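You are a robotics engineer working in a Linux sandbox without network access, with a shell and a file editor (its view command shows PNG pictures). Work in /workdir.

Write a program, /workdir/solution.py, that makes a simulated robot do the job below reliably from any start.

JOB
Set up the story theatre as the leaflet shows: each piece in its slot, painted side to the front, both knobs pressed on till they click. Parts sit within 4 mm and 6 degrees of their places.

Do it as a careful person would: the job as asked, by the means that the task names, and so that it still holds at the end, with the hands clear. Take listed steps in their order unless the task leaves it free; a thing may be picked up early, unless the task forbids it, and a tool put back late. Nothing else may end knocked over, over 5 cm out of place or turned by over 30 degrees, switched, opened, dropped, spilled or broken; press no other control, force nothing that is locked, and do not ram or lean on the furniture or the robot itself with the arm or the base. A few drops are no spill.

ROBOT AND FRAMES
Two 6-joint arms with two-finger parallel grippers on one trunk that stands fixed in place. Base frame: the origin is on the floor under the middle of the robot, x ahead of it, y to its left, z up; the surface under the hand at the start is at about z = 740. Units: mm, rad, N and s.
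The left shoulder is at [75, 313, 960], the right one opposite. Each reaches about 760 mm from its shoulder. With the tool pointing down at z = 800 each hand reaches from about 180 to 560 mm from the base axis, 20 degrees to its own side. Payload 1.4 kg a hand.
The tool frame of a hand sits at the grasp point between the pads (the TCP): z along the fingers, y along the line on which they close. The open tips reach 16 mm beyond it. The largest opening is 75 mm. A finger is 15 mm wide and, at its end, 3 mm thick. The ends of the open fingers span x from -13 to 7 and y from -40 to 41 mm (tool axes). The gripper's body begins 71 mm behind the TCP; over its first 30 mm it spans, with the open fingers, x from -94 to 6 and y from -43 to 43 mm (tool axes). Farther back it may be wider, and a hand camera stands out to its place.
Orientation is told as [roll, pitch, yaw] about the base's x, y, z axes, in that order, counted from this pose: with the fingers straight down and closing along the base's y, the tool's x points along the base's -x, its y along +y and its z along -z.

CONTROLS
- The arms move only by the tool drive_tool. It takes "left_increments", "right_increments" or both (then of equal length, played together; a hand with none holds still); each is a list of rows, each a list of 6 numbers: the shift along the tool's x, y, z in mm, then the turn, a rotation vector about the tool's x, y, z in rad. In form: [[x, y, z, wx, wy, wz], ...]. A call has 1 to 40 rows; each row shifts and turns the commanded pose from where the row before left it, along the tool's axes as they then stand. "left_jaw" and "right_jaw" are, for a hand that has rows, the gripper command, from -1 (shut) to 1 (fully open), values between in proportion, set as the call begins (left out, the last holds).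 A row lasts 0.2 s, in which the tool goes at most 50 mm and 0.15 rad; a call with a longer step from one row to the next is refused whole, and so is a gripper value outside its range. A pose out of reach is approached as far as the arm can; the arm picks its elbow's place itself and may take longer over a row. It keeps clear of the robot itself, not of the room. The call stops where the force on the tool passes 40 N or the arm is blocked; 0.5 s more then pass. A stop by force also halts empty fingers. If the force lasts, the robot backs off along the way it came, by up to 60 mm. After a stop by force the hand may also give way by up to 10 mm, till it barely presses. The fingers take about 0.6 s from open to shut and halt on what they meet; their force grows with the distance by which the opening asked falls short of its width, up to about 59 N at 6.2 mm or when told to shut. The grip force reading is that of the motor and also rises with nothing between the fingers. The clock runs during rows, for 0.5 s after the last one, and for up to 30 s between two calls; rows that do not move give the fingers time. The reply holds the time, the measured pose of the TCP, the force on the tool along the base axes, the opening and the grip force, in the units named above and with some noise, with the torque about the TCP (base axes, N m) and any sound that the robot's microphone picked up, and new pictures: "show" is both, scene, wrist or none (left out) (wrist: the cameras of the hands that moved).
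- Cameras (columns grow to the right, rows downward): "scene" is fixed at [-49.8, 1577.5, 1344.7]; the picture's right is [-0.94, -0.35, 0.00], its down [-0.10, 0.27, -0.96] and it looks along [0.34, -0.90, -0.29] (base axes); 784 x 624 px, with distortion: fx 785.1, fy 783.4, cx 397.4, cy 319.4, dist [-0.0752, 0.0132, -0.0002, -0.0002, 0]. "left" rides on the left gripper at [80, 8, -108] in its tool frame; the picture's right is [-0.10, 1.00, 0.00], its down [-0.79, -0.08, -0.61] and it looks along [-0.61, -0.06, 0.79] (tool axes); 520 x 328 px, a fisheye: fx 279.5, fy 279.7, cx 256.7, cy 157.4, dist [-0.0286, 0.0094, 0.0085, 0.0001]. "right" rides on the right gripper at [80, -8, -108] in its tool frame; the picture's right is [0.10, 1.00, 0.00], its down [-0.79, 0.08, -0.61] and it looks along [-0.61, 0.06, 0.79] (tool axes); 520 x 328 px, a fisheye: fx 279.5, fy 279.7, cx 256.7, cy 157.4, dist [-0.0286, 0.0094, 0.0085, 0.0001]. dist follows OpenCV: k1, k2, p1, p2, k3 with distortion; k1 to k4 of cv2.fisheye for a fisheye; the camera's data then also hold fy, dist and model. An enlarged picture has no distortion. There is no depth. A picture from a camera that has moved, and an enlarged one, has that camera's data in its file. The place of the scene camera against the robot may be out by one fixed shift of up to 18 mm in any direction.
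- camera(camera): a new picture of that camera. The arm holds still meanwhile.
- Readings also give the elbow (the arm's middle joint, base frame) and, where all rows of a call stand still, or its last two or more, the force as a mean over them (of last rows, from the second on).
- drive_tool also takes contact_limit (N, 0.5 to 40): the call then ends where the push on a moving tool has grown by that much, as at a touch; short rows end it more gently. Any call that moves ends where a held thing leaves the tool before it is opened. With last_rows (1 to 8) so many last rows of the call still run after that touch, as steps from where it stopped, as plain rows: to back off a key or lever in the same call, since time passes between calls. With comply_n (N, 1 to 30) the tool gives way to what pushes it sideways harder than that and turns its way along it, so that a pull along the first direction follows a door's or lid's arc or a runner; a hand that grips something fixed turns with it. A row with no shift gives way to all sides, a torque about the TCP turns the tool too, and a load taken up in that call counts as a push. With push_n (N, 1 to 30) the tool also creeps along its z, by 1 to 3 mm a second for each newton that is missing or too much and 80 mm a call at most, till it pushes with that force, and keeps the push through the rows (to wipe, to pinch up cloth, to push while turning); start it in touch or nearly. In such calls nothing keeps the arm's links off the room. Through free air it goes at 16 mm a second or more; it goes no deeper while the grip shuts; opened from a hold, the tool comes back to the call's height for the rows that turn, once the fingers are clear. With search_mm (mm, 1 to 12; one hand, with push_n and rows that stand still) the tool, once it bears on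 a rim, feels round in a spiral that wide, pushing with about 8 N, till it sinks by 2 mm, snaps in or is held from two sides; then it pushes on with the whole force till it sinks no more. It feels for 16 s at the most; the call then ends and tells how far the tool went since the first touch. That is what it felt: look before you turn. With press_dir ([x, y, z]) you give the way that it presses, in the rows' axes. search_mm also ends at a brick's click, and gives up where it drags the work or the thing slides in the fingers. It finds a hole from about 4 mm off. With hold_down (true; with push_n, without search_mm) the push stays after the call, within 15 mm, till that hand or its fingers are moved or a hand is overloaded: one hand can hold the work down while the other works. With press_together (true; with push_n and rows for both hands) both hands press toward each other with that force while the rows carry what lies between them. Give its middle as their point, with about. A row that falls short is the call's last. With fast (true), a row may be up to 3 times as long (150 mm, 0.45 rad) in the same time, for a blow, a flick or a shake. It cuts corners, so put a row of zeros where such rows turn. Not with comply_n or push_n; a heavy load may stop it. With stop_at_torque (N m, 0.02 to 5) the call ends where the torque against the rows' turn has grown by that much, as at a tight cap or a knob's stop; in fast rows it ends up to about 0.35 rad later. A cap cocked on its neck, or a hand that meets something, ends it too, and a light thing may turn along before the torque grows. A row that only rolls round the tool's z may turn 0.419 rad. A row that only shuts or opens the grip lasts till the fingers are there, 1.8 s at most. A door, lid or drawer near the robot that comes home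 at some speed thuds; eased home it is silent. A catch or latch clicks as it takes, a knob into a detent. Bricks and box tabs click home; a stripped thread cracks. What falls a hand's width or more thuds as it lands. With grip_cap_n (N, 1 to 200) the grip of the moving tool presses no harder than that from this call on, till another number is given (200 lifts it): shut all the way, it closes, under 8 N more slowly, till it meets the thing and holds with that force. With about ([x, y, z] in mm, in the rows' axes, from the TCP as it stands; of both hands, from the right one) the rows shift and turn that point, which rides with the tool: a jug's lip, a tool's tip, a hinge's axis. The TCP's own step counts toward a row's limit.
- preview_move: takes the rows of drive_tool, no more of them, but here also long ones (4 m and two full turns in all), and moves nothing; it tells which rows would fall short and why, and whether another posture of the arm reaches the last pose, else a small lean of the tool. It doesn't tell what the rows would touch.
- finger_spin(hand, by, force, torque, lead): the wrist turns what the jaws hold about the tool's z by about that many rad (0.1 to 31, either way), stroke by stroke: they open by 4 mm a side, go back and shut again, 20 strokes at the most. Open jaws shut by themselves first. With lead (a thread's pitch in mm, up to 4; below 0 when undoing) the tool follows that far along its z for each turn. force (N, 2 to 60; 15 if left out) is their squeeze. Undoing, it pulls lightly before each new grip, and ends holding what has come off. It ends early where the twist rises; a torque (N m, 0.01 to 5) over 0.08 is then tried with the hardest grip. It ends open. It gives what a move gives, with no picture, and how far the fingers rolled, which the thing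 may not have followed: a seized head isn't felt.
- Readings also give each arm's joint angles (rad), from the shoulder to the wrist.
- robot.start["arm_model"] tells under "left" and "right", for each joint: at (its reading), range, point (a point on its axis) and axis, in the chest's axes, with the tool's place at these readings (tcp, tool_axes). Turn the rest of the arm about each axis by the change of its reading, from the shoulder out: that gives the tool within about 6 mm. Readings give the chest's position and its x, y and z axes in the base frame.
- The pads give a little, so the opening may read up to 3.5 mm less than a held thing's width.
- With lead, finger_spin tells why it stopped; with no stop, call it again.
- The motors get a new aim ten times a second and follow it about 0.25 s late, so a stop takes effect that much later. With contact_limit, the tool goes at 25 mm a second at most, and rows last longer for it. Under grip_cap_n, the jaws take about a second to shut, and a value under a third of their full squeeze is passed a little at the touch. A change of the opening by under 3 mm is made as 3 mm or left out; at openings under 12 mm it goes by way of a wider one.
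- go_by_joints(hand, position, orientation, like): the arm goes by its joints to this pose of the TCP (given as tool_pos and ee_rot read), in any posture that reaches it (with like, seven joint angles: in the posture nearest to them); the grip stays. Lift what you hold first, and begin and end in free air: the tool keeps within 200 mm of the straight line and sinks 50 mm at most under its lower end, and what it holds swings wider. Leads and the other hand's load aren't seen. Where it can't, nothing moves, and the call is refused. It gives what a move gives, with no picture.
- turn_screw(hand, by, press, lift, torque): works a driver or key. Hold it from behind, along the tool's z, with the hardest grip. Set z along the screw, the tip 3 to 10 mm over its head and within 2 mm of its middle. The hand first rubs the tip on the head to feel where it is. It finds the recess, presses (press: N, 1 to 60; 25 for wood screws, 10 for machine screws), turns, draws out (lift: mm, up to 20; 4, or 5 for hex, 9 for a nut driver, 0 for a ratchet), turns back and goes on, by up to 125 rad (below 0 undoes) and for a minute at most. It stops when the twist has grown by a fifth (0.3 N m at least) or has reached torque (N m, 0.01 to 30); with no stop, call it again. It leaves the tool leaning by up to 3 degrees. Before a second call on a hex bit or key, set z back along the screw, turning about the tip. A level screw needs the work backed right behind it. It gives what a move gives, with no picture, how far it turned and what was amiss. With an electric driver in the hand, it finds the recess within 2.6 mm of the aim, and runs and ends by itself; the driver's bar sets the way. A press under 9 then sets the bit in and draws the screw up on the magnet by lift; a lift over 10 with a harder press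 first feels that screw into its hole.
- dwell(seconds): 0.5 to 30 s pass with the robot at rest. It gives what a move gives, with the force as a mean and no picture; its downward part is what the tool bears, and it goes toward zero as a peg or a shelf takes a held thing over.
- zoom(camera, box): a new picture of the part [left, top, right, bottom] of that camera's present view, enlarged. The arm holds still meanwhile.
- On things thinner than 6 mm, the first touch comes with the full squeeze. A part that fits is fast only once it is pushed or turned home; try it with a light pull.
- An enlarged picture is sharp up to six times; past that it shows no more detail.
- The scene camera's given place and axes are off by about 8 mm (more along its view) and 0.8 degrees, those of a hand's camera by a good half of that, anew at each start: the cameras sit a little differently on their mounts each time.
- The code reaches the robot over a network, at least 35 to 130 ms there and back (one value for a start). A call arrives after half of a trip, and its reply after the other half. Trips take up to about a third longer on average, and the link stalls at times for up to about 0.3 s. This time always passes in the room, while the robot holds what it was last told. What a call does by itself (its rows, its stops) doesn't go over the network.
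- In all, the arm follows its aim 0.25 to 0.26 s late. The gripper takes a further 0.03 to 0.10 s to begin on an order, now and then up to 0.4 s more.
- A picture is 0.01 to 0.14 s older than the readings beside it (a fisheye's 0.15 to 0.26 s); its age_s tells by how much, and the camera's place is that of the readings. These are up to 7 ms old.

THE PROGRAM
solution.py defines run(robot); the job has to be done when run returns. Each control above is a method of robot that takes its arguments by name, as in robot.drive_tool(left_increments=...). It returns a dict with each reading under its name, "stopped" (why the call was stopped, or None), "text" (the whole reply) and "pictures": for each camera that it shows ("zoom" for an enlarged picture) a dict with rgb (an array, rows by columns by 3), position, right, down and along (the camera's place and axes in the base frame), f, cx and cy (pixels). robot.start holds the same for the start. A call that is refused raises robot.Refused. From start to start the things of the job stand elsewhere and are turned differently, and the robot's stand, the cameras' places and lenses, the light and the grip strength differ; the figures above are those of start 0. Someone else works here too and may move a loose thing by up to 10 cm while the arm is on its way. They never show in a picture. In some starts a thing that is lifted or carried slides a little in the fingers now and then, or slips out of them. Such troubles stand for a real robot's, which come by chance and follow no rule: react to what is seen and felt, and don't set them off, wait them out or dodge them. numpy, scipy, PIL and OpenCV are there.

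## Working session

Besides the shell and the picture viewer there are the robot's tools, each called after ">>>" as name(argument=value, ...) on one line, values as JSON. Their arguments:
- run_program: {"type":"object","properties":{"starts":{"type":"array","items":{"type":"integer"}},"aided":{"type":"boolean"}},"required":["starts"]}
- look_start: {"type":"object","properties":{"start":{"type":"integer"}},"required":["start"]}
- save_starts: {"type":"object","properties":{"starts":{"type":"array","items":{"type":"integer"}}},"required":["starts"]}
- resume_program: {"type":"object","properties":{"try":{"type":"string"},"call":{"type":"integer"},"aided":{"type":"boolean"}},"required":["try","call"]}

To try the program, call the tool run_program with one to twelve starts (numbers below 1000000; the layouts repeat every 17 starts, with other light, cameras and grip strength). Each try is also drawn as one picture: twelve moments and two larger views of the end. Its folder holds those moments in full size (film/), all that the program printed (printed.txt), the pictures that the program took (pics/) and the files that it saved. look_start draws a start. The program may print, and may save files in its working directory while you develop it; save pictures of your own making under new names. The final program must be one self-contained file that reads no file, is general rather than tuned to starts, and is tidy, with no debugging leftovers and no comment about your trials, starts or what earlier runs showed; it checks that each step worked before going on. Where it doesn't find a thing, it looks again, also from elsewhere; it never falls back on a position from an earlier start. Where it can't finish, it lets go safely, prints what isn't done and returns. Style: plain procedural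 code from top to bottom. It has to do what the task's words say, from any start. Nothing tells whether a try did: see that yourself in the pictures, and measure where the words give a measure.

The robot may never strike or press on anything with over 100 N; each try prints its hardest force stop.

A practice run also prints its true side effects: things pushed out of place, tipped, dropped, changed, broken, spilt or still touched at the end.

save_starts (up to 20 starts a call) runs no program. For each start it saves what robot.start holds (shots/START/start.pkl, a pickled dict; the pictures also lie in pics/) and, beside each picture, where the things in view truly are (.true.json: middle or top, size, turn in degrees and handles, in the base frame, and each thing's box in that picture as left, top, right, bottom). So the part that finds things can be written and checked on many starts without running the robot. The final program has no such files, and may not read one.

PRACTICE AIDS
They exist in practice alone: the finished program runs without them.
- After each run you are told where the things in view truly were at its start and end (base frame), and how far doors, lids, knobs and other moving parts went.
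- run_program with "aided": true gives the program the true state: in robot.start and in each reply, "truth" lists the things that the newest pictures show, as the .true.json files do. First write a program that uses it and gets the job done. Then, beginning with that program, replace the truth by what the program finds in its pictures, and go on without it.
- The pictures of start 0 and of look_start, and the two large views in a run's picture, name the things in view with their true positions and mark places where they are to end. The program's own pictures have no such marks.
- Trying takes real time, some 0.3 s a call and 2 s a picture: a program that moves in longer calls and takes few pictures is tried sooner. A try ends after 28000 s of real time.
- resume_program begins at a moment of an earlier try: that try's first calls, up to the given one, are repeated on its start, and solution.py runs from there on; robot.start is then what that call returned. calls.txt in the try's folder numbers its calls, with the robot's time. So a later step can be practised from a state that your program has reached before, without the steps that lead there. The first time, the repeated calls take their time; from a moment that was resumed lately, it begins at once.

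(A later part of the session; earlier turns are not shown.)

```bash
cd /workdir && ls && wc -l src/*.py && cat b.sh && cat tmp_run.py && cat devhead.py
```

```text
b.sh
dev.py
devhead.py
droptest.py
ed.py
fake.py
fall_46_backdrop.pkl
fall_46_tree.pkl
fall_48_hare.pkl
fall_48_left_curtain.pkl
fall_49_duck.pkl
fall_49_tree.pkl
kin.py
lay.py
lg.sh
old
old_run_closeups.py
par.sh
pics
rp.py
runs
shots
solution.py
src
src_020
start0
t1.py
t10.py
t11.py
t12.py
t13.py
t14.py
t15.py
t16.py
t17.py
t2.py
t3.py
t4.py
t5.py
t6.py
t7.py
t8.py
t9.py
tmp_run.py
v
    84 src/a_geo.py
   220 src/b_models.py
   202 src/c_vision.py
    89 src/d_arm.py
   208 src/e_belief.py
   176 src/f_motion.py
   329 src/g_find.py
   576 src/h_job.py
   204 src/i_drag.py
   143 src/j_steps.py
  2231 total
cat src/*.py devhead.py tmp_run.py > solution.py && python -c "exec(open('solution.py').read())"


def run(robot):
    dev_run(robot, main)


import glob, pickle, time, copy, traceback
np.set_printoptions(precision=2,suppress=True,linewidth=200)
import io
LOG=io.StringIO();np.set_printoptions(legacy='1.25');FAKE=[0];REC=[];SAVE=[0]
def dg(v): return np.r_[v[:3],np.degrees(v[3:])]
def de(A,B): return dg(untwist(inv(A)@B))
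def overlay(view,parts,scale=2):
    im=cv2.resize(view['rgb'][:,:,::-1],None,fx=scale,fy=scale,interpolation=cv2.INTER_CUBIC)
    for u in (pixels(view,seen_edges(view,parts,np.eye(4),[],3000)[:,:3])+.5)*scale-.5:
        cv2.circle(im,(int(round(u[0])),int(round(u[1]))),0,(255,0,255),-1)
    return im
def note(*a):
    print(f'[{len(REC)}]',*[np.round(x,2) if isinstance(x,float) else (x['hand'][0]+('z' if 'model' not in x else '')) if isinstance(x,dict) and 'hand' in x else x for x in a],file=LOG)
class Recorder:
    def __init__(s,r): s.r=r;s.start=r.start;s.Refused=r.Refused
    def __getattr__(s,n):
        def f(**k):
            r=getattr(s.r,n)(**k)
            for l in r.get('text','').split('\n'):
                if l and not l.startswith(('left_','right_','chest','time','left joints','right joints')) and n not in('camera','zoom'): note('   TEXT',l[:260])
            REC.append((n,k,{a:(b if a!='pictures' else {c:{x:y for x,y in p.items() if x!='rgb'} for c,p in b.items()}) for a,b in r.items()}))
            return r
        return f
def dev_run(robot,body):
    t=time.time()
    try: body(Recorder(robot))
    except Exception: note(traceback.format_exc());print(traceback.format_exc()[-300:])
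    open('log.txt','w').write(LOG.getvalue())
    print('calls',len(REC),'sim',STATE['reply']['time'],'real',round(time.time()-t),'cpu',round(time.process_time()))
    if not FAKE[0]: pickle.dump((robot.start,REC),open('rec.pkl','wb'))
def checkpoint(tag):
    note('checkpoint',tag)
    if not FAKE[0]: pickle.dump({k:v for k,v in STATE.items() if k not in('robot',)},open(f'state_{len(REC)}.pkl','wb'))
def forces(h,r=None):
    r=r or STATE['reply'];return np.array(r.get(h+'_mean force',r[h+'_ft_force']))
def resume(robot,d,n):
    STATE.update(pickle.load(open(glob.glob(f'/workdir/runs/{d}*/state_{n}.pkl')[0],'rb')));STATE['robot']=robot
    if 'left_tool_pos' in robot.start: STATE['reply']=robot.start
    call('dwell',seconds=.5)
```

```bash
cd /workdir && cat src/h_job.py
```

```text
# ---------------------------------------------------------------- taking and letting go

# where the pads go (x, z), the thickness there, and in how many turns about z the part looks the same
GRIPS = {'hare': (2, 16, 8, 1), 'duck': (0, 15, 8, 1), 'sheep': (1, 19, 8, 1), 'barn': (0, 30, 8, 1),
         'gate': (0, 22, 8, 1), 'tree': (0, 56, 8, 1), 'backdrop': (0, 75, 8, 1),
         'left curtain': (2, 70, 8, 1), 'right curtain': (-2, 70, 8, 1), 'arch': (0, 30, 12, 2),
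         **dict.fromkeys(PILLARS, (0, 90, 22, 4)), **dict.fromkeys(KNOBS, (0, 11, 21, 12))}
TABS = {**{name: (slot[2], 8) for name, slot in SLOTS.items()}, **dict.fromkeys(PILLARS, (14, 14))}
DEPTHS = {**dict.fromkeys(TABS, TAB), 'arch': PEG_TOP - SHOULDER, **dict.fromkeys(KNOBS, PEG_TOP - SHOULDER - 16)}
PADS = pose(2, 0, -10)  # the tool, seen from the middle of its pads
SPARE = 16  # how much wider than a part the fingers open


def seat_of(name):
    """Where a part belongs, in the stage's frame."""
    if name in SLOTS:
        return pose(*SLOTS[name][:2])
    x = {'left': -122, 'right': 122, 'arch': 0}[name.split()[0]]
    return pose(x, -56, 0 if name in PILLARS else SHOULDER + 16 * (name in KNOBS))


def peg_tops():
    return [apply(where(pillar), (0, 0, PEG_TOP - 3))[:2] for pillar in PILLARS]


def goal_of(name):
    """Where a part belongs; of its look-alike turns, the one that is nearest to how it is now."""
    goal, step = where('stage') @ seat_of(name), 2 * np.pi / GRIPS[name][3]
    if name == 'arch':
        left, right = peg_tops()
        goal = pose(*(left + right) / 2, goal[2, 3], rz=math.atan2(*(right - left)[::-1]))
    return goal @ pose(rz=step * round(yaw_of(inv(goal) @ where(name)) / step))


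def misfit(name):
    return untwist(inv(goal_of(name)) @ where(name))


def end_heights(name):
    """How far both ends of a part are above their places."""
    half = {'arch': 122, 'backdrop': 80}.get(name, 0)
    return apply(inv(goal_of(name)) @ where(name), [(-half, 0, 0), (half, 0, 0)])[:, 2]


def sunk(name, left):
    """Whether a part is in its slot or on its pegs, with less than this left to go."""
    off = misfit(name)
    return end_heights(name).max() < left and off[2] > -6 and norm(off[:2]) < 10 and norm(off[3:]) < 0.3


def engaged(name):
    return sunk(name, DEPTHS[name] - 3)


def seated(name):
    return name in STATE['clicked'] if name in KNOBS else sunk(name, 3)


def backed_off(name, G):
    """The tool pose, in the part's frame, where the fingers are just clear of the part."""
    points = apply(inv(G), MODELS[name]['points'])
    between = points[(points[:, 0] < 20) & (points[:, 0] > points[:, 2] - 45)]
    return G @ pose(z=between[:, 2].min() - 26)


def fixed_boxes(*without):
    return boxes_of(things(without) + [(ROOM, np.eye(4))])


def pose_worth(hand, name, T, G, boxes, gaps=None):
    """How well the hand reaches the part at T with grasp G, shut and open to these gaps; below 0 if it doesn't."""
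    q, margin = posture(hand, T @ G)
    if margin < 0.06:
        return -1
    (width, opening), near = gaps or (GRIPS[name][2], GRIPS[name][2] + SPARE), T @ backed_off(name, G)
    margin = min(margin, *(posture(hand, P)[1] + 0.03 for P in (shifted(T @ G, (0, 0, 50)), near)))
    sweep = finger_parts(T @ G, width) + finger_parts(T @ G, (width + opening) / 2) + finger_parts(near, opening)
    room = clearance(np.r_[arm_points(hand, q, opening), points_of(sweep + [(PALM, near), (CAMERA, near)])], boxes)
    return min(margin, 0.35) + min(room, 8) / 80 if margin > 0.06 and room > 2.5 else -1


def seating_worth(hand, name, T, G, boxes):
    """As pose_worth, but the part must also have room to be tilted into its slot."""
    worth = pose_worth(hand, name, T, G, boxes)
    return min(worth, max(corners_to_lead(hand, name, T, G), default=[-1])[0]) if worth > 0 and name in TABS else worth


def top_grasps(hand, name, goal, rate, tilts=range(-48, 25, 6)):
    """The grasps from above by which this hand brings a part to a goal, or to a look-alike turn of it."""
    x, z, width, turns = GRIPS[name]
    boxes, own, random = fixed_boxes(name), boxes_of(group(name)), np.random.default_rng(STATE['troubles'])
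    angles, ups = np.arange(max(turns, 2)) * 2 * np.pi / max(turns, 2), (0, 12, 24) if z > 50 else (0, 3)
    for tilt, up, aside in itertools.product(tilts, ups, (0, -30, -55, -80, 30, 55, 80) if name == 'backdrop' else (0,)):
        grasps = {angle: pose(x + aside, 0, z + up, ry=tilt * DEG, rz=angle) @ DOWN @ PADS for angle in angles}
        ends = {angle: rate(hand, name, goal, G, boxes) for angle, G in grasps.items()
                if clearance(points_of([(PALM, G), (CAMERA, G)]), own) > 8}
        for angle in ends:
            last, turn = max((worth - 0.01 * abs(wrap(other - angle)), other - angle) for other, worth in ends.items()
                             if other == angle or turns > 1)
            if last > 0:
                worth = last - abs(tilt + 12) / 250 - 0.1 * up / ups[-1] - abs(aside) / 500
                yield dict(hand=hand, G=grasps[angle], width=width, opening=width + SPARE, goal=goal @ pose(rz=turn), last=last,
                           worth=worth + 0.04 * STATE['troubles'] * random.random(), tilt=tilt, up=up + aside / 100)


def seating_grasps(name, hands=SIDE):
    return [grasp for hand in hands for grasp in top_grasps(hand, name, where('stage') @ seat_of(name), seating_worth)]


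def choose_grasp(name, T, grasps):
    """Of these grasps the best one for the part at T, or None."""
    boxes = fixed_boxes(name)
    if name in STATE['fallen']:
        T = shifted(T, (0, 0, 1.5))
        grasps = [dict(grasp, G=grasp['G'] @ pose(z=-back), worth=grasp['worth'] - back / 25)
                  for grasp in grasps for back in (0, 2.5, 4.5)]
    grasps = [dict(grasp, first=pose_worth(grasp['hand'], name, T, grasp['G'], boxes)) for grasp in grasps]
    best = max((grasp for grasp in grasps if grasp['first'] > 0), key=lambda grasp: grasp['worth'] + 0.5 * grasp['first'],
               default=None)
    if best: note('grasp', best['hand'], name, [round(best.get(k, 0), 2) for k in ('worth', 'tilt', 'up', 'first', 'last')])
    return best


def holds(name):
    """Where a part can be pinched at all: frames with y along the line of closing, and the width there."""
    model = MODELS[name]
    if name in PILLARS:
        return [(pose(z=z, rz=turn), 22) for z in (15, 40, 62) for turn in (0, np.pi / 2)]
    if name in KNOBS:
        return [(pose(z=10, rz=turn * DEG), 21) for turn in range(0, 180, 30)] + [(pose(z=11, rx=np.pi / 2), 22)]
    if name == 'arch':
        return [(pose(x, 0, 8, rx=turn), width) for x in (-100, 100) for turn, width in ((np.pi / 2, 16), (0, 22))]
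    outline = np.concatenate([surface_points(solid, 1) for solid in model['solids']])[:, ::2]
    ends = [outline[(outline @ way).argmax()] - 7 * np.array(way) for way in oval(0, 0, 1, sides=8)]
    found = [(pose(x, 0, z), 8) for x, z in ends]
    for angle in np.arange(0, np.pi, 15 * DEG):
        along, across = (outline @ pose(rz=angle)[:2, :2]).T
        for at in np.arange(across.min() + 3, across.max() - 3, 6):
            strips = [along[np.abs(across - at - aside) < 6] for aside in (0, -2, 2)]
            ends = np.array([(strip.min(), strip.max()) for strip in strips])
            if np.ptp(ends, axis=0).max() < 1.1 and 5 < np.ptp(ends[0]) < 60:
                found.append((pose(ry=-angle) @ pose(ends[0].mean(), 0, at, rz=np.pi / 2), np.ptp(ends[0])))
    return found


def stray_grasps(name):
    """Ways to pick a part up just as it lies, the best first."""
    boxes, own, T, options = fixed_boxes(name), boxes_of(group(name)), shifted(where(name), (0, 0, 1.5)), []
    skin = KDTree(np.concatenate([surface_points(solid, 1.5) for solid in MODELS[name]['solids']]))
    random = np.random.default_rng(STATE['troubles'])
    for (hold, width), turn, flip in itertools.product(holds(name), range(0, 360, 15), (0, np.pi)):
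        tips = hold @ pose(ry=turn * DEG) @ pose(rz=flip)
        slant = math.acos(np.clip(-(T @ tips)[2, 2], -1, 1))
        for hand in SIDE if slant < 65 * DEG else ():
            for depth, spare in itertools.product((8, 5, 2.8, 1, 1 - 5 * math.sin(slant)), (SPARE, 9)):
                G = tips @ pose(z=depth - 16)
                if apply(T @ G, (0, 0, 16))[2] < support_at(apply(T @ G, (0, 0, 16))[:2])[1] + 2.5:
                    continue
                worth = pose_worth(hand, name, T, G, boxes, (width, width + spare))
                if worth > 0 and skin.query(finger_skin(G, width + 4), distance_upper_bound=2)[0].min() > 1.4 and \
                        clearance(points_of([(PALM, G), (CAMERA, G)]), own) > 8:
                    worth += min(depth, 4) / 20 + spare / 100 - slant / 4 + 0.05 * STATE['troubles'] * random.random()
                    options.append(dict(hand=hand, G=G, width=width, opening=width + spare, worth=worth))
                    break
    return sorted(options, key=lambda grasp: -grasp['worth'])


def check_part(hand, name):
    """Look whether a part is still where it was; if not, give up this approach."""
    parent, view = STATE['on'][name][0], look(hand)
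    if parent == 'table':
        sight_carriers(view)
    elif parent in CARRIERS and not sight(view, parent) and name not in LOOSE:
        raise Trouble(f'the {parent} is not where it had been', parent)
    before = where(name)
    if name in STATE['fallen'] or parent in (*SIDE, 'stage'):
        seen = any(sight_thing([view], name, spread_about_middle(name, size, size, size, 2, 2, 2), 0.5) for size in (1.5, 5))
        if not holder(name):
            put(name, parent, at_rest(name, where(name)))
    elif name in LOOSE:
        seen = find_loose(view, name, 0.5)
    else:
        seen = sight_thing([view], name, slack(0.5, 0.3, 0.3, 0.3, 0.3, 0.5), 0.4)
    if not seen:
        if not holder(name):
            lose(name)
        raise Trouble(f'the {name} is not where it had been', *{parent} & set(CARRIERS))
    step = 2 * np.pi / GRIPS[name][3]
    put(name, STATE['on'][name][0], where(name) @ pose(rz=step * round(yaw_of(inv(where(name)) @ before) / step)))
    if gap_between(before, where(name))[0] > 7:
        raise Trouble(f'the {name} has moved')


def grip(name, grasp):
    """Close a hand on a part."""
    hand, G, width, near = grasp['hand'], grasp['G'], grasp['width'], backed_off(name, grasp['G'])
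    make_room(hand, [where(name) @ G, where(name) @ near])
    travel(hand, where(name) @ near, 6, grasp['opening'])
    check_part(hand, name)
    settle(hand, where(name) @ near, 3, 2)
    try:
        if slide(hand, where(name) @ G @ pose(z=-3), 8)['stopped']:
            raise Trouble(f'the fingers met something on the way to the {name}')
        check_part(hand, name)
        settle(hand, where(name) @ G, 1.6, 3)
        note('at grasp', de(where(name) @ G, where(hand)))
        set_jaw(hand, 0)
        note('shut', read_gap(hand), de(where(name) @ G, where(hand)))
        if not width - 4 < read_gap(hand) < width + 3:
            set_jaw(hand, grasp['opening'])
            raise Trouble(f'the grip on the {name} is wrong')
    except Trouble:
        slide(hand, where(hand) @ inv(G) @ near)
        raise
    off = untwist(inv(where(name) @ G) @ where(hand))
    put(name, hand, where(hand) @ inv(G @ twist(off * (1, 0, 1, 0, 1, 0))))
    STATE['width'][hand] = read_gap(hand) + 1
    STATE['fallen'].discard(name)


def take(name, grasp):
    """Grip a part and lift it, unless it only has to be pressed home."""
    parent, hand = STATE['on'][name][0], grasp['hand']
    stays = parent == 'stage' and engaged(name)
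    grip(name, grasp)
    if parent in CARRIERS:
        disturb(parent, 1)
    if not stays:
        slide(hand, shifted(where(hand), (0, 0, 30)), 3)
        note('lifted', forces(hand), read_gap(hand), STATE['reply']['stopped'])


def release(hand, name):
    """Open the fingers and draw them back."""
    G = inv(where(name)) @ where(hand)
    set_jaw(hand, STATE['width'][hand] + SPARE - 2)
    note('opened', de(where(name) @ G, where(hand)))
    settle(hand, where(name) @ G, 3, 1)
    slide(hand, where(name) @ backed_off(name, G), 6)


def let_go(hand, name, parent):
    put(name, parent, where(name))
    release(hand, name)
    if parent in CARRIERS:
        disturb(parent, 1)


def tool_for(name, T):
    """The tool pose that brings the held part to T."""
    return T @ inv(STATE['on'][name][1])


def sight_held(views, name):
    """See how a part sits between the fingers, in which it may have slid and turned."""
    (hand, local), turns = STATE['on'][name], 0.1 if name in KNOBS else 1
    downward = -where(hand)[2, :3] * (1, 0, 1)
    for size, slid, least in ((0.7, 0, 0.65), (2, 0, 0.5), (6, 0, 0.5), (12, 0, 0.5), (7, 18, 0.6), (7, 32, 0.6),
                              (7, 46, 0.6))[name not in KNOBS:]:
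        STATE['on'][name] = hand, shifted(local, slid * downward)
        about_pads = adjoint(inv(STATE['on'][name][1]) @ inv(PADS))
        spread = slack(size, 0.4, size, 0.8 * turns, 1.5 * size * turns, 0.8 * turns)
        if sight_thing(views, name, about_pads @ spread @ about_pads.T, least):
            return
    STATE['on'][name] = hand, local
    raise Trouble(f'the {name} is not seen in the fingers')


def free_spots(name, parents, tilt=np.eye(4)):
    """Poses in which a part, tilted so, has room on the tray or the table; the roomiest and nearest first."""
    points, spots = apply(tilt, MODELS[name]['points']), []
    for parent in parents:
        fittings = [(dict(solids=MODELS[parent]['solids'][:-1]), where(parent))] if parent == 'tray' else []
        boxes = boxes_of(things([name, parent]) + fittings)
        grid = [range(-120, 121, 10)] * 2 if parent == 'tray' else [range(240, 561, 40), range(-520, 521, 40)]
        for x, y, yaw in itertools.product(*grid, (0,) if name in KNOBS else range(-90, 90, 15)):
            T = pose(*apply(where(parent), (x, y, TABLE * (parent == 'table') - points[:, 2].min())), rz=yaw * DEG)
            room = min(clearance(apply(T, points), boxes), inside_table(apply(T, points)).min() - 10, 30)
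            if room > 6:
                spots.append((room - gap_between(T, where(name))[0] / 50, T @ tilt))
    chosen = []
    for _, T in sorted(spots, key=lambda spot: -spot[0]):
        if len(chosen) < 25 and all(gap_between(T, other)[0] > 35 for other in chosen):
            chosen.append(T)
    return chosen


def set_down(hand, name, T):
    """Lower the held part onto the table or a carrier, and let go."""
    make_room(hand, [tool_for(name, T)])
    travel(hand, tool_for(name, shifted(T, (0, 0, 30))), 5)
    sight_carriers(look(hand))
    slide(hand, tool_for(name, shifted(T, (0, 0, 4))), 5)
    press(hand, 2, rest=10)
    let_go(hand, name, support_at(T[:2, 3])[0])
    if name not in LOOSE or not find_loose(look(hand), name):
        lose(name)


def move_to_spot(name, spots):
    """Stand the arch or a knob on the first of these spots that a hand can bring it to; tells whether there was one.

    A knob that lies on its side is set down leaning, and rights itself."""
    leans = (-24, 24) if name in KNOBS and where(name)[2, 2] < 0.8 else (0,)
    for T in spots:
        grasps = [grasp for hand in SIDE for lean in leans for grasp in top_grasps(
            hand, name, T @ pose(z=abs(lean) / 6, ry=lean * DEG), pose_worth, range(-48 - abs(lean), 25 + 2 * abs(lean), 6))]
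        grasp = choose_grasp(name, where(name), grasps)
        if grasp:
            take(name, grasp)
            set_down(grasp['hand'], name, grasp['goal'])
            seek_part(name)
            return True
    return False


def put_away(hand, name):
    """Lay a held part down where it has room, on the side that keeps the fingers pointing down."""
    G, boxes, width = inv(STATE['on'][name][1]), fixed_boxes(name), STATE['width'][hand]
    sides = [pose(rx=a * DEG, ry=b * DEG) for a, b in ((0, 0), (90, 0), (-90, 0), (0, 90), (0, -90))]
    for tilt in sorted(sides, key=lambda side: (side @ G)[2, 2])[:2]:
        for T in free_spots(name, ['tray'] if name == 'arch' else ['tray', 'table'], tilt):
            for turned in (T, T @ inv(tilt) @ pose(rz=np.pi) @ tilt):
                if pose_worth(hand, name, shifted(turned, (0, 0, 4)), G, boxes, (width, width + SPARE)) > 0.2:
                    return set_down(hand, name, turned)
    raise Trouble(f'the {name} cannot be set down anywhere')


def empty_hands():
    for hand in SIDE:
        for name in riders(hand):
            if engaged(name):
                let_go(hand, name, 'stage')
            else:
                put_away(hand, name)


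def meeting_place(giver, name, held, width, grasps):
    """A pose in the air where the other hand can take a held part by one of these grasps, and that grasp; or None."""
    taker, random, boxes = OTHER[giver], np.random.default_rng(STATE['troubles']), fixed_boxes(name)
    fingers = KDTree(np.r_[finger_skin(held, width), finger_skin(held, width + SPARE)])
    grasps = [grasp for grasp in sorted(grasps, key=lambda grasp: -grasp['worth']) if grasp['hand'] == taker and all(
        fingers.query(finger_skin(grasp['G'], grasp['width'] + spare))[0].min() > 5 for spare in (0, SPARE))][:12]
    poses = [twist(np.r_[random.uniform((300, -130, 960), (460, 130, 1060)), turn])
             for turn in Rotation.random(3000 if grasps else 1, random).as_rotvec()]
    poses = [(margin, T) for margin, T in ((posture(giver, T @ held)[1], T) for T in poses) if margin > 0.2]
    options = [(min(margin, posture(taker, T @ grasp['G'])[1], 0.4) + 0.5 * grasp['worth'], T, grasp)
               for (margin, T), grasp in itertools.product(poses, grasps)]
    for _, T, grasp in sorted(options, key=lambda option: -option[0])[:150]:
        giving = [posture(giver, T @ G) for G in (held, backed_off(name, held))]
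        taking = [posture(taker, T @ G) for G in (grasp['G'], backed_off(name, grasp['G']))]
        if min(margin for _, margin in giving + taking) > 0.15:
            arms = [arm_parts(giver, giving[0][0], width + SPARE), arm_parts(taker, taking[0][0], grasp['width'] + SPARE)]
            points = [points_of(arm[:4] + arm[5:]) for arm in arms]
            apart = min(clearance(own, boxes_of(other[:2] + other[4:])) for own, other in zip(points, arms[::-1]))
            if apart > 12 and clearance(np.r_[(*points, apply(T, MODELS[name]['points']))], boxes) > 30:
                return T, grasp
    return None


def take_as_it_lies(name, grasps=()):
    """Pick a part up in any way; if it can be, so that the other hand can take it over by one of these grasps."""
    strays = stray_grasps(name)
    if not strays:
        lose(name)
        raise Trouble(f'the {name} is out of reach')
    take(name, next((stray for stray in strays[:60]
                     if meeting_place(stray['hand'], name, stray['G'], stray['width'], grasps)), strays[0]))


def hand_over(name):
    """Pass a part to the other hand, which takes it by a grasp that seats it."""
    giver = holder(name)
    sight_held([look(giver)], name)
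    meeting = meeting_place(giver, name, inv(STATE['on'][name][1]), STATE['width'][giver], seating_grasps(name, [OTHER[giver]]))
    if not meeting:
        put_away(giver, name)
        raise Trouble(f'the {name} cannot be handed over')
    T, grasp = meeting
    note('meeting', dg(untwist(T)), grasp['tilt'], grasp['up'], grasp['last'])
    make_room(giver, [tool_for(name, T)], 40)
    travel(giver, tool_for(name, T), 10)
    grip(name, grasp)
    release(giver, name)
    park(giver)


# ---------------------------------------------------------------- fitting a part into its place

def watch(hand, name, poses):
    """Bring the other hand's camera to where it sees the held part's place, clear of the arm at these part poses."""
    marks = [(x, -4, z) for x in np.array([-0.9, 0.9]) * MODELS[name]['low'][0] for z in (1, 8, 14, 20, 28)]
    arms = [part for T in poses for part in arm_parts(hand, posture(hand, tool_for(name, T))[0], read_gap(hand))]
    toward = where('stage')[:3, :3] @ (0.5 * SIDE[hand], -1, 0.7)
    for seed in range(3):
        T = viewpoint(OTHER[hand], np.r_[apply(poses[0], marks), apply(poses[1], marks)], 240 + 60 * seed, toward, arms, seed)
        if route(OTHER[hand], posture(OTHER[hand], T)[0]):
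            return travel(OTHER[hand], T, 30)


def surroundings(name):
    """Points round a part and its place, for an enlarged picture."""
    corners = np.array(list(itertools.product(*zip(MODELS[name]['low'] - 25, MODELS[name]['high'] + 25))))
    return np.r_[apply(where(name), corners), apply(goal_of(name), corners * (1, 1, 0) - (0, 0, 40 * (name not in TABS)))]


def stage_views(hand, name):
    """Pictures of a part and its place from both hands. A knob goes by the arch, which sways with the pillars."""
    views, level = [look(hand), look(OTHER[hand], surroundings(name))], -100
    if name in KNOBS:
        level = SHOULDER + 0.5
        disturb('stage', 2)
    return [view for view in views if sight(view, 'stage', [name], level)]


def measure(hand, name):
    """See the held part and what it goes onto."""
    views = stage_views(hand, name)
    if not views:
        raise Trouble('the stage is not where it had been', 'stage')
    for pillar in PILLARS if name == 'arch' else ():
        sight_thing(views, pillar, slack(0.15, 0.15, 0.1, 0.7, 0.7, 1))
    sight_held(views, name)
    note('measured', name, dg(misfit(name)), norm(np.subtract(*peg_tops())) if name == 'arch' else '')


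def leaning(name, goal, corner, lean, dip, inset_x, inset_y, height=0.0):
    """The part's pose with one corner of its tab lowest, at this height over a point within the slot's corner."""
    half = np.array(TABS[name]) / 2
    tip = np.r_[half * corner, -TAB]
    return goal @ pose(*(half - (inset_x, inset_y)) * corner, height, -corner[1] * lean, corner[0] * dip) @ pose(*-tip)


def corners_to_lead(hand, name, goal, G):
    """Ways to tilt a part over its slot that have room and are in reach: worth, corner, lean and dip."""
    boxes, options = fixed_boxes(name, 'stage'), []
    homeward = np.clip((STATE['stage place'][:2] - where('stage')[:2, 3]) @ goal[:2, :2], -10, 10)
    for corner, size in itertools.product(itertools.product((1, -1), repeat=2), (1, 0.7)):
        dip, lean = size * np.arctan(np.array([2.6 if name in PILLARS else 7 if name == 'backdrop' else 3.2, 2.6]) / TABS[name])
        q, margin = posture(hand, leaning(name, goal, corner, lean, dip, -8, -8) @ G)
        if margin > 0.05:
            room = clearance(arm_points(hand, q, GRIPS[name][2], [(MODELS[name], inv(G))]), boxes)
            worth = size * (min(margin, 0.35) + min(room, 25) / 250 + homeward @ corner / 1000)
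            options += [(worth, corner, lean, dip)] * int(room > 6)
    return sorted(options, reverse=True)


def insert_tab(hand, name, attempt):
    """Set a corner of the tab into the slot, slide it against the slot's end and then its side, and stand it up."""
    options = corners_to_lead(hand, name, goal_of(name), inv(STATE['on'][name][1]))
    if not options:
        raise Trouble(f'no room to tilt the {name}')
    _, corner, lean, dip = options[attempt // 2 % len(options)]
    aim, tip = np.array([lean, dip, 3.5, 2.8]), np.r_[np.array(TABS[name]) / 2 * corner, -TAB]

    def tool(*key):
        return tool_for(name, leaning(name, goal_of(name), corner, *key))

    def tip_at():
        """How far the leading corner is within the slot's end and its side, and above the stage."""
        return (apply(inv(goal_of(name)) @ where(name), tip) - tip * (1, 1, 0)) * (-corner[0], -corner[1], 1)

    def shift_aim(by, rows=5):
        moves = [inv(tool(*aim)) @ tool(*(aim + np.array(by) * i / rows)) for i in range(1, rows + 1)]
        aim[:] += by
        reply = press(hand, 1.5, moves, 2)
        note(' key', aim[2:], tip_at(), dg(misfit(name))[3:], forces(hand), reply['stopped'])

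    def push_to_wall(axis):
        for _ in range(4):
            left = tip_at()[axis] + 1
            if left < 0.3 or aim[2 + axis] < -30:
                break
            shift_aim(-np.eye(4)[2 + axis] * min(3 + 1.5 * left, 10))

    make_room(hand, [tool(lean, dip, -8, -8), tool(lean, 0, -8, -8)], 12)
    slide(hand, tool(*aim, 9), 8)
    sight(look(hand), 'stage')
    slide(hand, tool(*aim, 1.5), 3)
    settle(hand, tool(*aim, 1), 1.2, 3)
    note('corner', corner, lean / DEG, tip_at())
    for _ in range(4):
        height = tip_at()[2]
        shift_aim((0, 0, 0, 0))
        if height - 0.5 < tip_at()[2] < -0.3:
            break
    push_to_wall(0)
    shift_aim((0, -dip, 0, 0), 8)
    push_to_wall(1)
    disturb('stage', 2)
    measure(hand, name)
    note('  true', tip_at())
    if tip_at()[:2].min() < -1.5:
        return
    for axis in np.flatnonzero(tip_at()[:2] > 1.5):
        push_to_wall(axis)
    shift_aim((-lean / 2, 0, -aim[2] / 2, 0), 6)
    shift_aim((-lean / 2, 0, -aim[2] / 2, -aim[3] / 3), 6)
    shift_aim((0, 0, -aim[2], -aim[3]))
    disturb('stage', 2)


def catch_peg(hand, name, attempt):
    """Bring a hole just over its peg, by sight, and lower it lightly. The arch goes on one end after the other."""
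    caught = end_heights(name) < DEPTHS[name] - 3
    lead = (1 if caught[0] else -1) if caught.any() else (-1, 1)[attempt // 2 % 2]

    def over(height):
        goal = goal_of(name)
        if name == 'arch':
            rise = -7 - height if caught.any() else 7
            goal = goal @ pose(lead * norm(np.subtract(*peg_tops())) / 2, ry=lead * rise / 244) @ pose(-lead * 122)
        return tool_for(name, shifted(goal, (0, 0, DEPTHS[name] + height)))

    slide(hand, over(5), 4)
    measure(hand, name)
    slide(hand, over(2), 2)
    settle(hand, over(1.5), 0.7, 5)
    note('over', lead, caught, de(over(1.5), where(hand)))
    for _ in range(3):
        height = misfit(name)[2]
        reply = press(hand, 1.5, rest=8)
        note(' peck', dg(misfit(name)), forces(hand), reply['stopped'])
        if height - 0.5 < misfit(name)[2] < DEPTHS[name] + 4:
            break
    disturb('stage', 1)


def press_home(hand, name, force):
    """Push a part down in its place, upright and rocking a little."""
    now, upright = where(hand), shifted(goal_of(name), (0, 0, misfit(name)[2]))
    moves = [inv(now) @ blend(now, tool_for(name, upright), i / 3) for i in (1, 2, 3)]
    moves += [inv(now) @ tool_for(name, upright @ pose(3 * math.sin(t), 3 * math.sin(2 * t)))
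              for t in np.linspace(0, 2 * np.pi, 13)[1:]]
    reply = press(hand, force, moves, 3)
    note('pressed', dg(misfit(name)), forces(hand), reply['stopped'])
    disturb('stage', 1.5)


def press_till_click(hand, name):
    """Push a knob down its peg, harder and harder, keeping it upright over its place."""
    for force in (6, 10, 14, 18, 22, 26, 29):
        if seated(name) or norm(misfit(name)[:2]) > 12:
            break
        now, upright = where(hand), tool_for(name, shifted(goal_of(name), (0, 0, misfit(name)[2])))
        STATE['heard'] = ''
        reply = press(hand, force, [inv(now) @ blend(now, upright, i / 3) for i in (1, 2, 3)], 7)
        note('knob', force, dg(misfit(name)), forces(hand), reply['stopped'])
        if 'snap' in STATE['heard'] or 'click' in STATE['heard']:
            STATE['clicked'].add(name)


def fit_part(hand, name):
    """Get the held part into its place and press it home; one that sticks half way is left to settle."""
    presses = 0
    for attempt in range(10):
        if name in TABS and not engaged(name):
            if misfit(name)[2] < TAB + 4:
                slide(hand, shifted(where(hand), (0, 0, TAB + 8 - misfit(name)[2])), 4)
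            insert_tab(hand, name, attempt)
        if engaged(name):
            presses += 1
            if name in KNOBS:
                press_till_click(hand, name)
            else:
                press_home(hand, name, 3 + 3 * presses)
        elif name not in TABS:
            catch_peg(hand, name, attempt)
        if name in STATE['clicked']:
            return
        measure(hand, name)
        if seated(name) or presses > 2 and engaged(name):
            return
    raise Trouble(f'the {name} does not go into its place')
```

```bash
cd /workdir && cat src/j_steps.py src/i_drag.py
```

```text
# ---------------------------------------------------------------- the steps

LEAFLET = (tuple(SLOTS), PILLARS, ('arch',), KNOBS)  # each group needs those before it to be in place


def fetch(name):
    """Take a part: by a grasp that also seats it, or else so that the other hand can take it over."""
    grasps = seating_grasps(name)
    grasp = choose_grasp(name, where(name), grasps)
    if STATE['on'][name][0] == 'board' and name not in STATE['fallen'] and not (grasp and grasp['first'] > 0.22):
        slide_carrier('board', working_place('board'))
        grasp = choose_grasp(name, where(name), grasps)
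    if name in KNOBS and not grasp:
        move_to_spot(name, (T for T in free_spots(name, ['tray', 'table']) if choose_grasp(name, T, grasps)))
        grasp = choose_grasp(name, where(name), grasps)
    if grasp:
        take(name, grasp)
    else:
        take_as_it_lies(name, grasps)


def handiest_goal(name):
    """Of the held part's look-alike turns in its place, the one that the hand reaches best; None if it reaches none."""
    hand, G, turns, boxes = holder(name), inv(STATE['on'][name][1]), GRIPS[name][3], fixed_boxes(name)
    if abs(STATE['width'][hand] - GRIPS[name][2]) > 4 or G[2, 2] > -0.5:
        return None
    goals = [where('stage') @ seat_of(name) @ pose(rz=2 * np.pi * i / turns) for i in range(turns)]
    options = [(seating_worth(hand, name, T, G, boxes) - 0.01 * gap_between(T, where(name))[1], T) for T in goals]
    worth, goal = max(options, key=lambda option: option[0])
    return goal if worth > -0.5 else None


def carry(name):
    """Bring the held part over its place, with the other hand's camera on it."""
    goal = goal_of(name) if engaged(name) else handiest_goal(name)
    if goal is None:
        hand_over(name)
        goal = handiest_goal(name)
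    if goal is None:
        raise Trouble(f'the {name} cannot be brought to its place')
    hand, above = holder(name), shifted(goal, (0, 0, DEPTHS[name] + 35))
    if not engaged(name):
        make_room(hand, [tool_for(name, goal), tool_for(name, above)])
        travel(hand, tool_for(name, above), 6)
    tilts = corners_to_lead(hand, name, goal, inv(STATE['on'][name][1]))[:2] if name in TABS else []
    watch(hand, name, [goal, above] + [leaning(name, goal, corner, lean, dip * share, -8, -8)
                                       for _, corner, lean, dip in tilts for share in (0, 1)])
    planned = tool_for(name, goal)
    measure(hand, name)
    distance, angle = gap_between(planned, tool_for(name, goal))
    if distance > 10 or angle > 8 * DEG:
        raise Trouble(f'the {name} has slid in the fingers')


def check_seat(hand, name):
    """See that a part which has been let go sits in its place."""
    views = stage_views(hand, name)
    if not sight_thing(views, name, slack(1.5, 1.5, 2, 1, 1, 1), 0.45):
        lose(name)
        raise Trouble(f'the {name} is not seen in its place', *([] if views else ['stage']))
    note('placed', name, dg(misfit(name)), end_heights(name))
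    if not seated(name):
        raise Trouble(f'the {name} does not sit in its place')


def install(name):
    """Take a part, carry it to the stage, fit it and let go."""
    seek_part(name)
    if holder(name) or not seated(name):
        if not holder(name):
            fetch(name)
        checkpoint('taken ' + name)
        carry(name)
        checkpoint('above ' + name)
        hand = holder(name)
        fit_part(hand, name)
        let_go(hand, name, 'stage')
        if name not in STATE['clicked']:
            check_seat(hand, name)
    put(name, 'stage', goal_of(name))
    STATE['fallen'].discard(name)
    checkpoint('done ' + name)


def recover(lost):
    """After trouble: lift a held part off the rim of its place, and seek the carriers that were lost from sight."""
    for hand in SIDE:
        for name in riders(hand):
            off = misfit(name)
            if not engaged(name) and norm(off[:2]) < 40 and off[2] < DEPTHS[name] + 25:
                slide(hand, shifted(where(hand), (0, 0, DEPTHS[name] + 35 - off[2])), 4)
    for name in lost:
        disturb(name, 5)
        seek_carrier(name)


def attempt(step, *arguments):
    """Do a step, and try it again after trouble; gives the last trouble if it never works."""
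    lost = ()
    for STATE['troubles'] in range(8):
        try:
            recover(lost)
            step(*arguments)
            return None
        except Trouble as trouble:
            problem, *lost = trouble.args
        except STATE['robot'].Refused as refusal:
            problem = str(refusal)
        note('TROUBLE', problem)
    return problem


def install_all(parts, left):
    """Install parts in their order, striking each off the list; one that fails is tried again after the next."""
    problems, due = {}, list(parts)
    for _ in range(len(parts) + 10):
        if not due:
            break
        name = due.pop(0)
        attempt(keep_stage_in_place)
        problems[name] = attempt(install, name)
        if problems[name]:
            attempt(empty_hands)
        else:
            left.remove(name)
            due = [other for other in parts if other in left]
    return '; '.join(filter(None, problems.values()))


def main(robot):
    start_belief(robot)
    left = [name for parts in LEAFLET for name in parts]
    problem = attempt(survey) or attempt(bring_stage)
    for parts in LEAFLET:
        problem = problem or install_all(parts, left)
        if parts is LEAFLET[0]:
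            attempt(put_board_back)
    attempt(empty_hands)
    for hand in SIDE:
        attempt(park, hand)
    print(f'Not in place: {", ".join(left)} ({problem}).' if left else 'The theatre is set up.')


# ---------------------------------------------------------------- sliding the stage and the board

# wood that can be pinched between a slot and another slot or the rim: x, y of its middle, its width, the slot's length
HANDLES = {'stage': [(x, 41, 29.6, 30) for x in (-68, -2, 66)] + [(x, 52.1, 51.8, 30) for x in (-68, -2, 66)] +
                    [(x, 71.1, 13.8, 50) for x in (-55, 0, 55)] + [(x, -49.1, 57.8, 20) for x in (-47, 0, 47)] +
                    [(x, -69.1, 17.8, 18) for x in (-96, 96)],
           'board': [(x, -134.6, 30.8, 20) for x in (-75, 0, 75)] + [(0, -80, 61.6, 20)]}
SWEEP = np.array([1, 1, 160])  # mm for x, y and yaw


def flat_pose(name, point):
    return pose(point[0], point[1], CARRIERS[name], rz=point[2])


def pinches(name):
    """Ways to pinch a carrier or a piece in it: worth, the tool in its frame, width, opening, the fingers' depth."""
    outline = np.concatenate([np.linspace(a, b, 50) for a, b in (
        ((7, 0, -4), (7, 0, 16)), ((7, 0, 16), (-7, 0, 16)), ((-7, 0, 16), (-25, 0, -4)))])
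    for tilt, turn in itertools.product(range(-42, 13, 9), (0, np.pi)):
        R, worth = pose(ry=tilt * DEG, rz=turn) @ DOWN, -abs(tilt + 15) / 60
        along, _, height = apply(R, outline).T
        for x, y, width, length in HANDLES[name]:
            depths = [d for d in np.arange(4, 10) if np.ptp(along[height < height.min() + d]) < length - 3.5]
            if depths:
                sunk = along[height < height.min() + depths[-1]]
                G = shifted(R, (x - (sunk.min() + sunk.max()) / 2, y, -height.min() - depths[-1]))
                yield worth + depths[-1] / 9 - math.hypot(x, y) / 200, G, width, width + 4.5, depths[-1]
        for piece in set(riders(name)) & {'hare', 'duck', 'gate'}:
            local = STATE['on'][piece][1]
            G = shifted(local @ R, (0, 0, 8 - height.min()))
            yield worth + 1 - norm(local[:2, 3]) / 200, G, 8, 8 + SPARE, MODELS[piece]['high'][2] - 8


def room_for(name, without=()):
    """A function that tells, for rows of (x, y, yaw), the carrier's room toward each neighbour and each limit."""
    half = MODELS[name]['high'][:2]
    others = [(apply(where(other), (MODELS[other]['high'] + MODELS[other]['low']) / 2)[:2], where(other)[:2, :2].T,
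               (MODELS[other]['high'] - MODELS[other]['low'])[:2] / 2)
              for other in sorted(STATE['found']) + riders('table') if other != name and other not in without]
    farthest = max(where(name)[0, 3] + np.abs(where(name)[0, :2]) @ half + 25, 660)

    def room(points):
        c, s = np.cos(points[:, 2]), np.sin(points[:, 2])
        axes = np.array([[c, s], [-s, c]]).transpose(2, 0, 1)
        reach = np.abs(axes[:, :, 0]) @ half
        gaps = [inside_table(points) - 40, farthest - points[:, 0] - reach, points[:, 0] - reach - 140]
        for middle, its_axes, its_half in others:
            way, shares = points[:, :2] - middle, np.abs(axes @ its_axes.T)
            gaps.append(np.c_[np.abs((axes @ way[:, :, None])[..., 0]) - half - shares @ its_half,
                              np.abs(way @ its_axes.T) - its_half - half @ shares].max(1))
        return np.array(gaps)
    return room


def slide_way(name, goal, without=()):
    """Close-set points (x, y, yaw) along which the carrier can slide to the goal, and the least room on the way."""
    start, room, options = STATE['x'][AT[name]] * SWEEP, room_for(name, without), []
    turn = wrap(goal[2] - start[2] / SWEEP[2])

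    def strain(inner, end):
        way = np.r_[[start], inner.reshape(-1, 3), [end]]
        cramped = np.maximum(25 - room(np.r_[way, (way[1:] + way[:-1]) / 2] / SWEEP), 0)
        return np.r_[np.diff(way, axis=0).ravel(), cramped.ravel() ** 2 / 8]

    for by, ahead in itertools.product((turn, turn - 2 * np.pi * np.sign(turn))[:1 + (abs(turn) > 2)], (0, 120)):
        end, shares = np.r_[goal[:2], start[2] + by * SWEEP[2]], np.linspace(0, 1, 16)[1:-1, None]
        guess = start + (end - start) * shares - np.sin(np.pi * shares) * (ahead, 0, 0)
        found = least_squares(strain, guess.ravel(), args=(end,), max_nfev=60)
        options.append((found.cost, np.r_[[start], found.x.reshape(-1, 3), [end]]))
    way = min(options, key=lambda option: option[0])[1]
    along = np.r_[0, np.cumsum(norm(np.diff(way, axis=0)))]
    way = np.array([np.interp(np.linspace(0, along[-1], int(along[-1] / 10) + 2), along, w) for w in way.T]).T / SWEEP
    return way, room(way).min()


def choose_pinch(name, way):
    """The hand and pinch that take the carrier farthest along the way, and how many of its points that is."""
    boxes, around, options = fixed_boxes(name), fixed_boxes(name, *riders(name)), []
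    for (worth, G, width, opening, depth), hand in itertools.product(pinches(name), [h for h in SIDE if not riders(h)]):
        margin = posture(hand, shifted(where(name) @ G, (0, 0, depth + 18)))[1]
        if margin > 0.06:
            margins = itertools.takewhile(lambda m: m > 0.08, (posture(hand, flat_pose(name, p) @ G)[1] for p in way))
            count = len(list(margins))
            options.append((count + 3 * worth + 4 * min(margin, 0.3), count, hand, G, width, opening, depth))
    for _, count, hand, G, width, opening, depth in sorted(options, key=lambda option: -option[0]):
        points = [arm_points(hand, posture(hand, flat_pose(name, p) @ G)[0], opening) for p in way[:count:2]]
        if count > 1 and clearance(points[0], boxes) > 3 and min(clearance(p, around) for p in points) > 3:
            return hand, G, width, opening, depth, count
    raise Trouble(f'no hand can pinch the {name}')


def pinch_and_slide(name, way):
    hand, G, width, opening, depth, count = choose_pinch(name, way)
    note('pinch', hand, dg(untwist(G @ DOWN)), width, depth, count, len(way))

    def above(height):
        return shifted(where(name) @ G, (0, 0, depth + height))

    make_room(hand, [flat_pose(name, point) @ G for point in way[:count]] + [above(20)])
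    travel(hand, above(18), 6, opening)
    for height in (5, 2.5):
        if not sight(look(hand), name):
            raise Trouble(f'the {name} is not where it had been', name)
        slide(hand, above(height), 5)
    settle(hand, above(2.5), 1.2, 3)
    note('over', de(above(2.5), where(hand)))
    slide(hand, above(-depth), 3, contact_limit=8)
    disturb(name, 1)
    sight(look(hand), name)
    off = where(hand)[2, 3] - above(-depth)[2, 3]
    note('in', de(above(-depth), where(hand)), STATE['reply']['stopped'])
    if depth - off > 2.5:
        set_jaw(hand, 0)
        note('pinched', read_gap(hand))
        if abs(read_gap(hand) - width + 1) < 3:
            G = inv(where(name)) @ where(hand)
            poses = [shifted(flat_pose(name, point) @ G, (0, 0, 1)) for point in way[1:count]]
            reply = drive(hand, [to_read(hand, T) for T in poses])
            if not reply['stopped'] and gap_between(where(hand), poses[-1])[0] < 30:
                settle(hand, poses[-1], 6, 1)
            T = where(hand) @ inv(G)
            note('slid', de(flat_pose(name, way[count - 1]), T), forces(hand), reply['stopped'])
            STATE['x'][AT[name]] = *T[:2, 3], yaw_of(T)
            disturb(name, 4)
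        set_jaw(hand, opening)
    slide(hand, shifted(where(hand), (0, 0, depth + 20)), 4)
    view = look(hand)
    if not sight(view, name):
        seek_carrier(name)
    for other in sorted(STATE['found'] - {name}):
        disturb(other, 2)
        sight(view, other)
    note('now', STATE['x'][AT[name]] * (1, 1, 57.3), way[-1] * (1, 1, 57.3))


def distance_from(name, goal):
    away = STATE['x'][AT[name]] - goal
    return norm(np.r_[away[:2], wrap(away[2])] * SWEEP)


def slide_carrier(name, goal, within=14):
    for _ in range(8):
        if distance_from(name, goal) < within:
            return
        way, room = slide_way(name, goal)
        note('way', name, len(way), room)
        if room < -15:
            raise Trouble(f'the {name} has no room to slide')
        pinch_and_slide(name, way)
    raise Trouble(f'the {name} does not slide to its place')


def free_place(name, wish, give, spare, without=()):
    """The place (x, y, yaw) with room round it that is nearest to the wish; give tells how little each number matters."""
    room = room_for(name, without)

    def strain(point):
        return np.r_[(point - wish) / give, np.maximum(spare - room(point[None])[:, 0], 0) / 8]

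    return least_squares(strain, np.array(wish, float), x_scale=give).x


def working_place(name):
    """Where the stage or the board is handiest: facing the robot, near the table's edge."""
    y, behind, nearest, yaw = {'stage': (0, 88, 330, -90), 'board': (310, 62, 372, -85)}[name]
    wish = max(STATE['edge'][0] + STATE['edge'][1] * y + behind, nearest), y, yaw * DEG
    return free_place(name, wish, (8, 120, 4 * DEG), 22, ['arch'])


def clear_arch_away():
    """Move the arch to the tray."""
    if not move_to_spot('arch', free_spots('arch', ['tray'])):
        take_as_it_lies('arch')
        empty_hands()
        seek_part('arch')


def bring_stage():
    """Turn the stage to face the robot and draw it near; the board and the arch give way if they must."""
    STATE.setdefault('board was', STATE['x'][AT['board']].copy())
    empty_hands()
    seek_part('arch')
    for _ in range(2):
        if slide_way('stage', working_place('stage'), ['arch'])[1] < 12:
            slide_carrier('board', STATE['x'][AT['board']] + (0, 40, 0), 20)
    goal = STATE['stage place'] = working_place('stage')
    note('working place', goal * (1, 1, 57.3))
    if slide_way('stage', goal)[1] < min(slide_way('stage', goal, ['arch'])[1], 15) - 3:
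        clear_arch_away()
    slide_carrier('stage', goal)


def keep_stage_in_place():
    """Slide the stage back if it has crept far, or so near the table's edge that a push on a pillar would tip it."""
    sockets = np.array([(where('stage') @ seat_of(pillar))[:2, 3] for pillar in PILLARS])
    if inside_table(sockets).min() < 12 or distance_from('stage', STATE['stage place']) > 35:
        slide_carrier('stage', STATE['stage place'])


def put_board_back():
    if 'board was' in STATE:
        slide_carrier('board', free_place('board', STATE['board was'], (10, 10, 8 * DEG), 12), 20)
```

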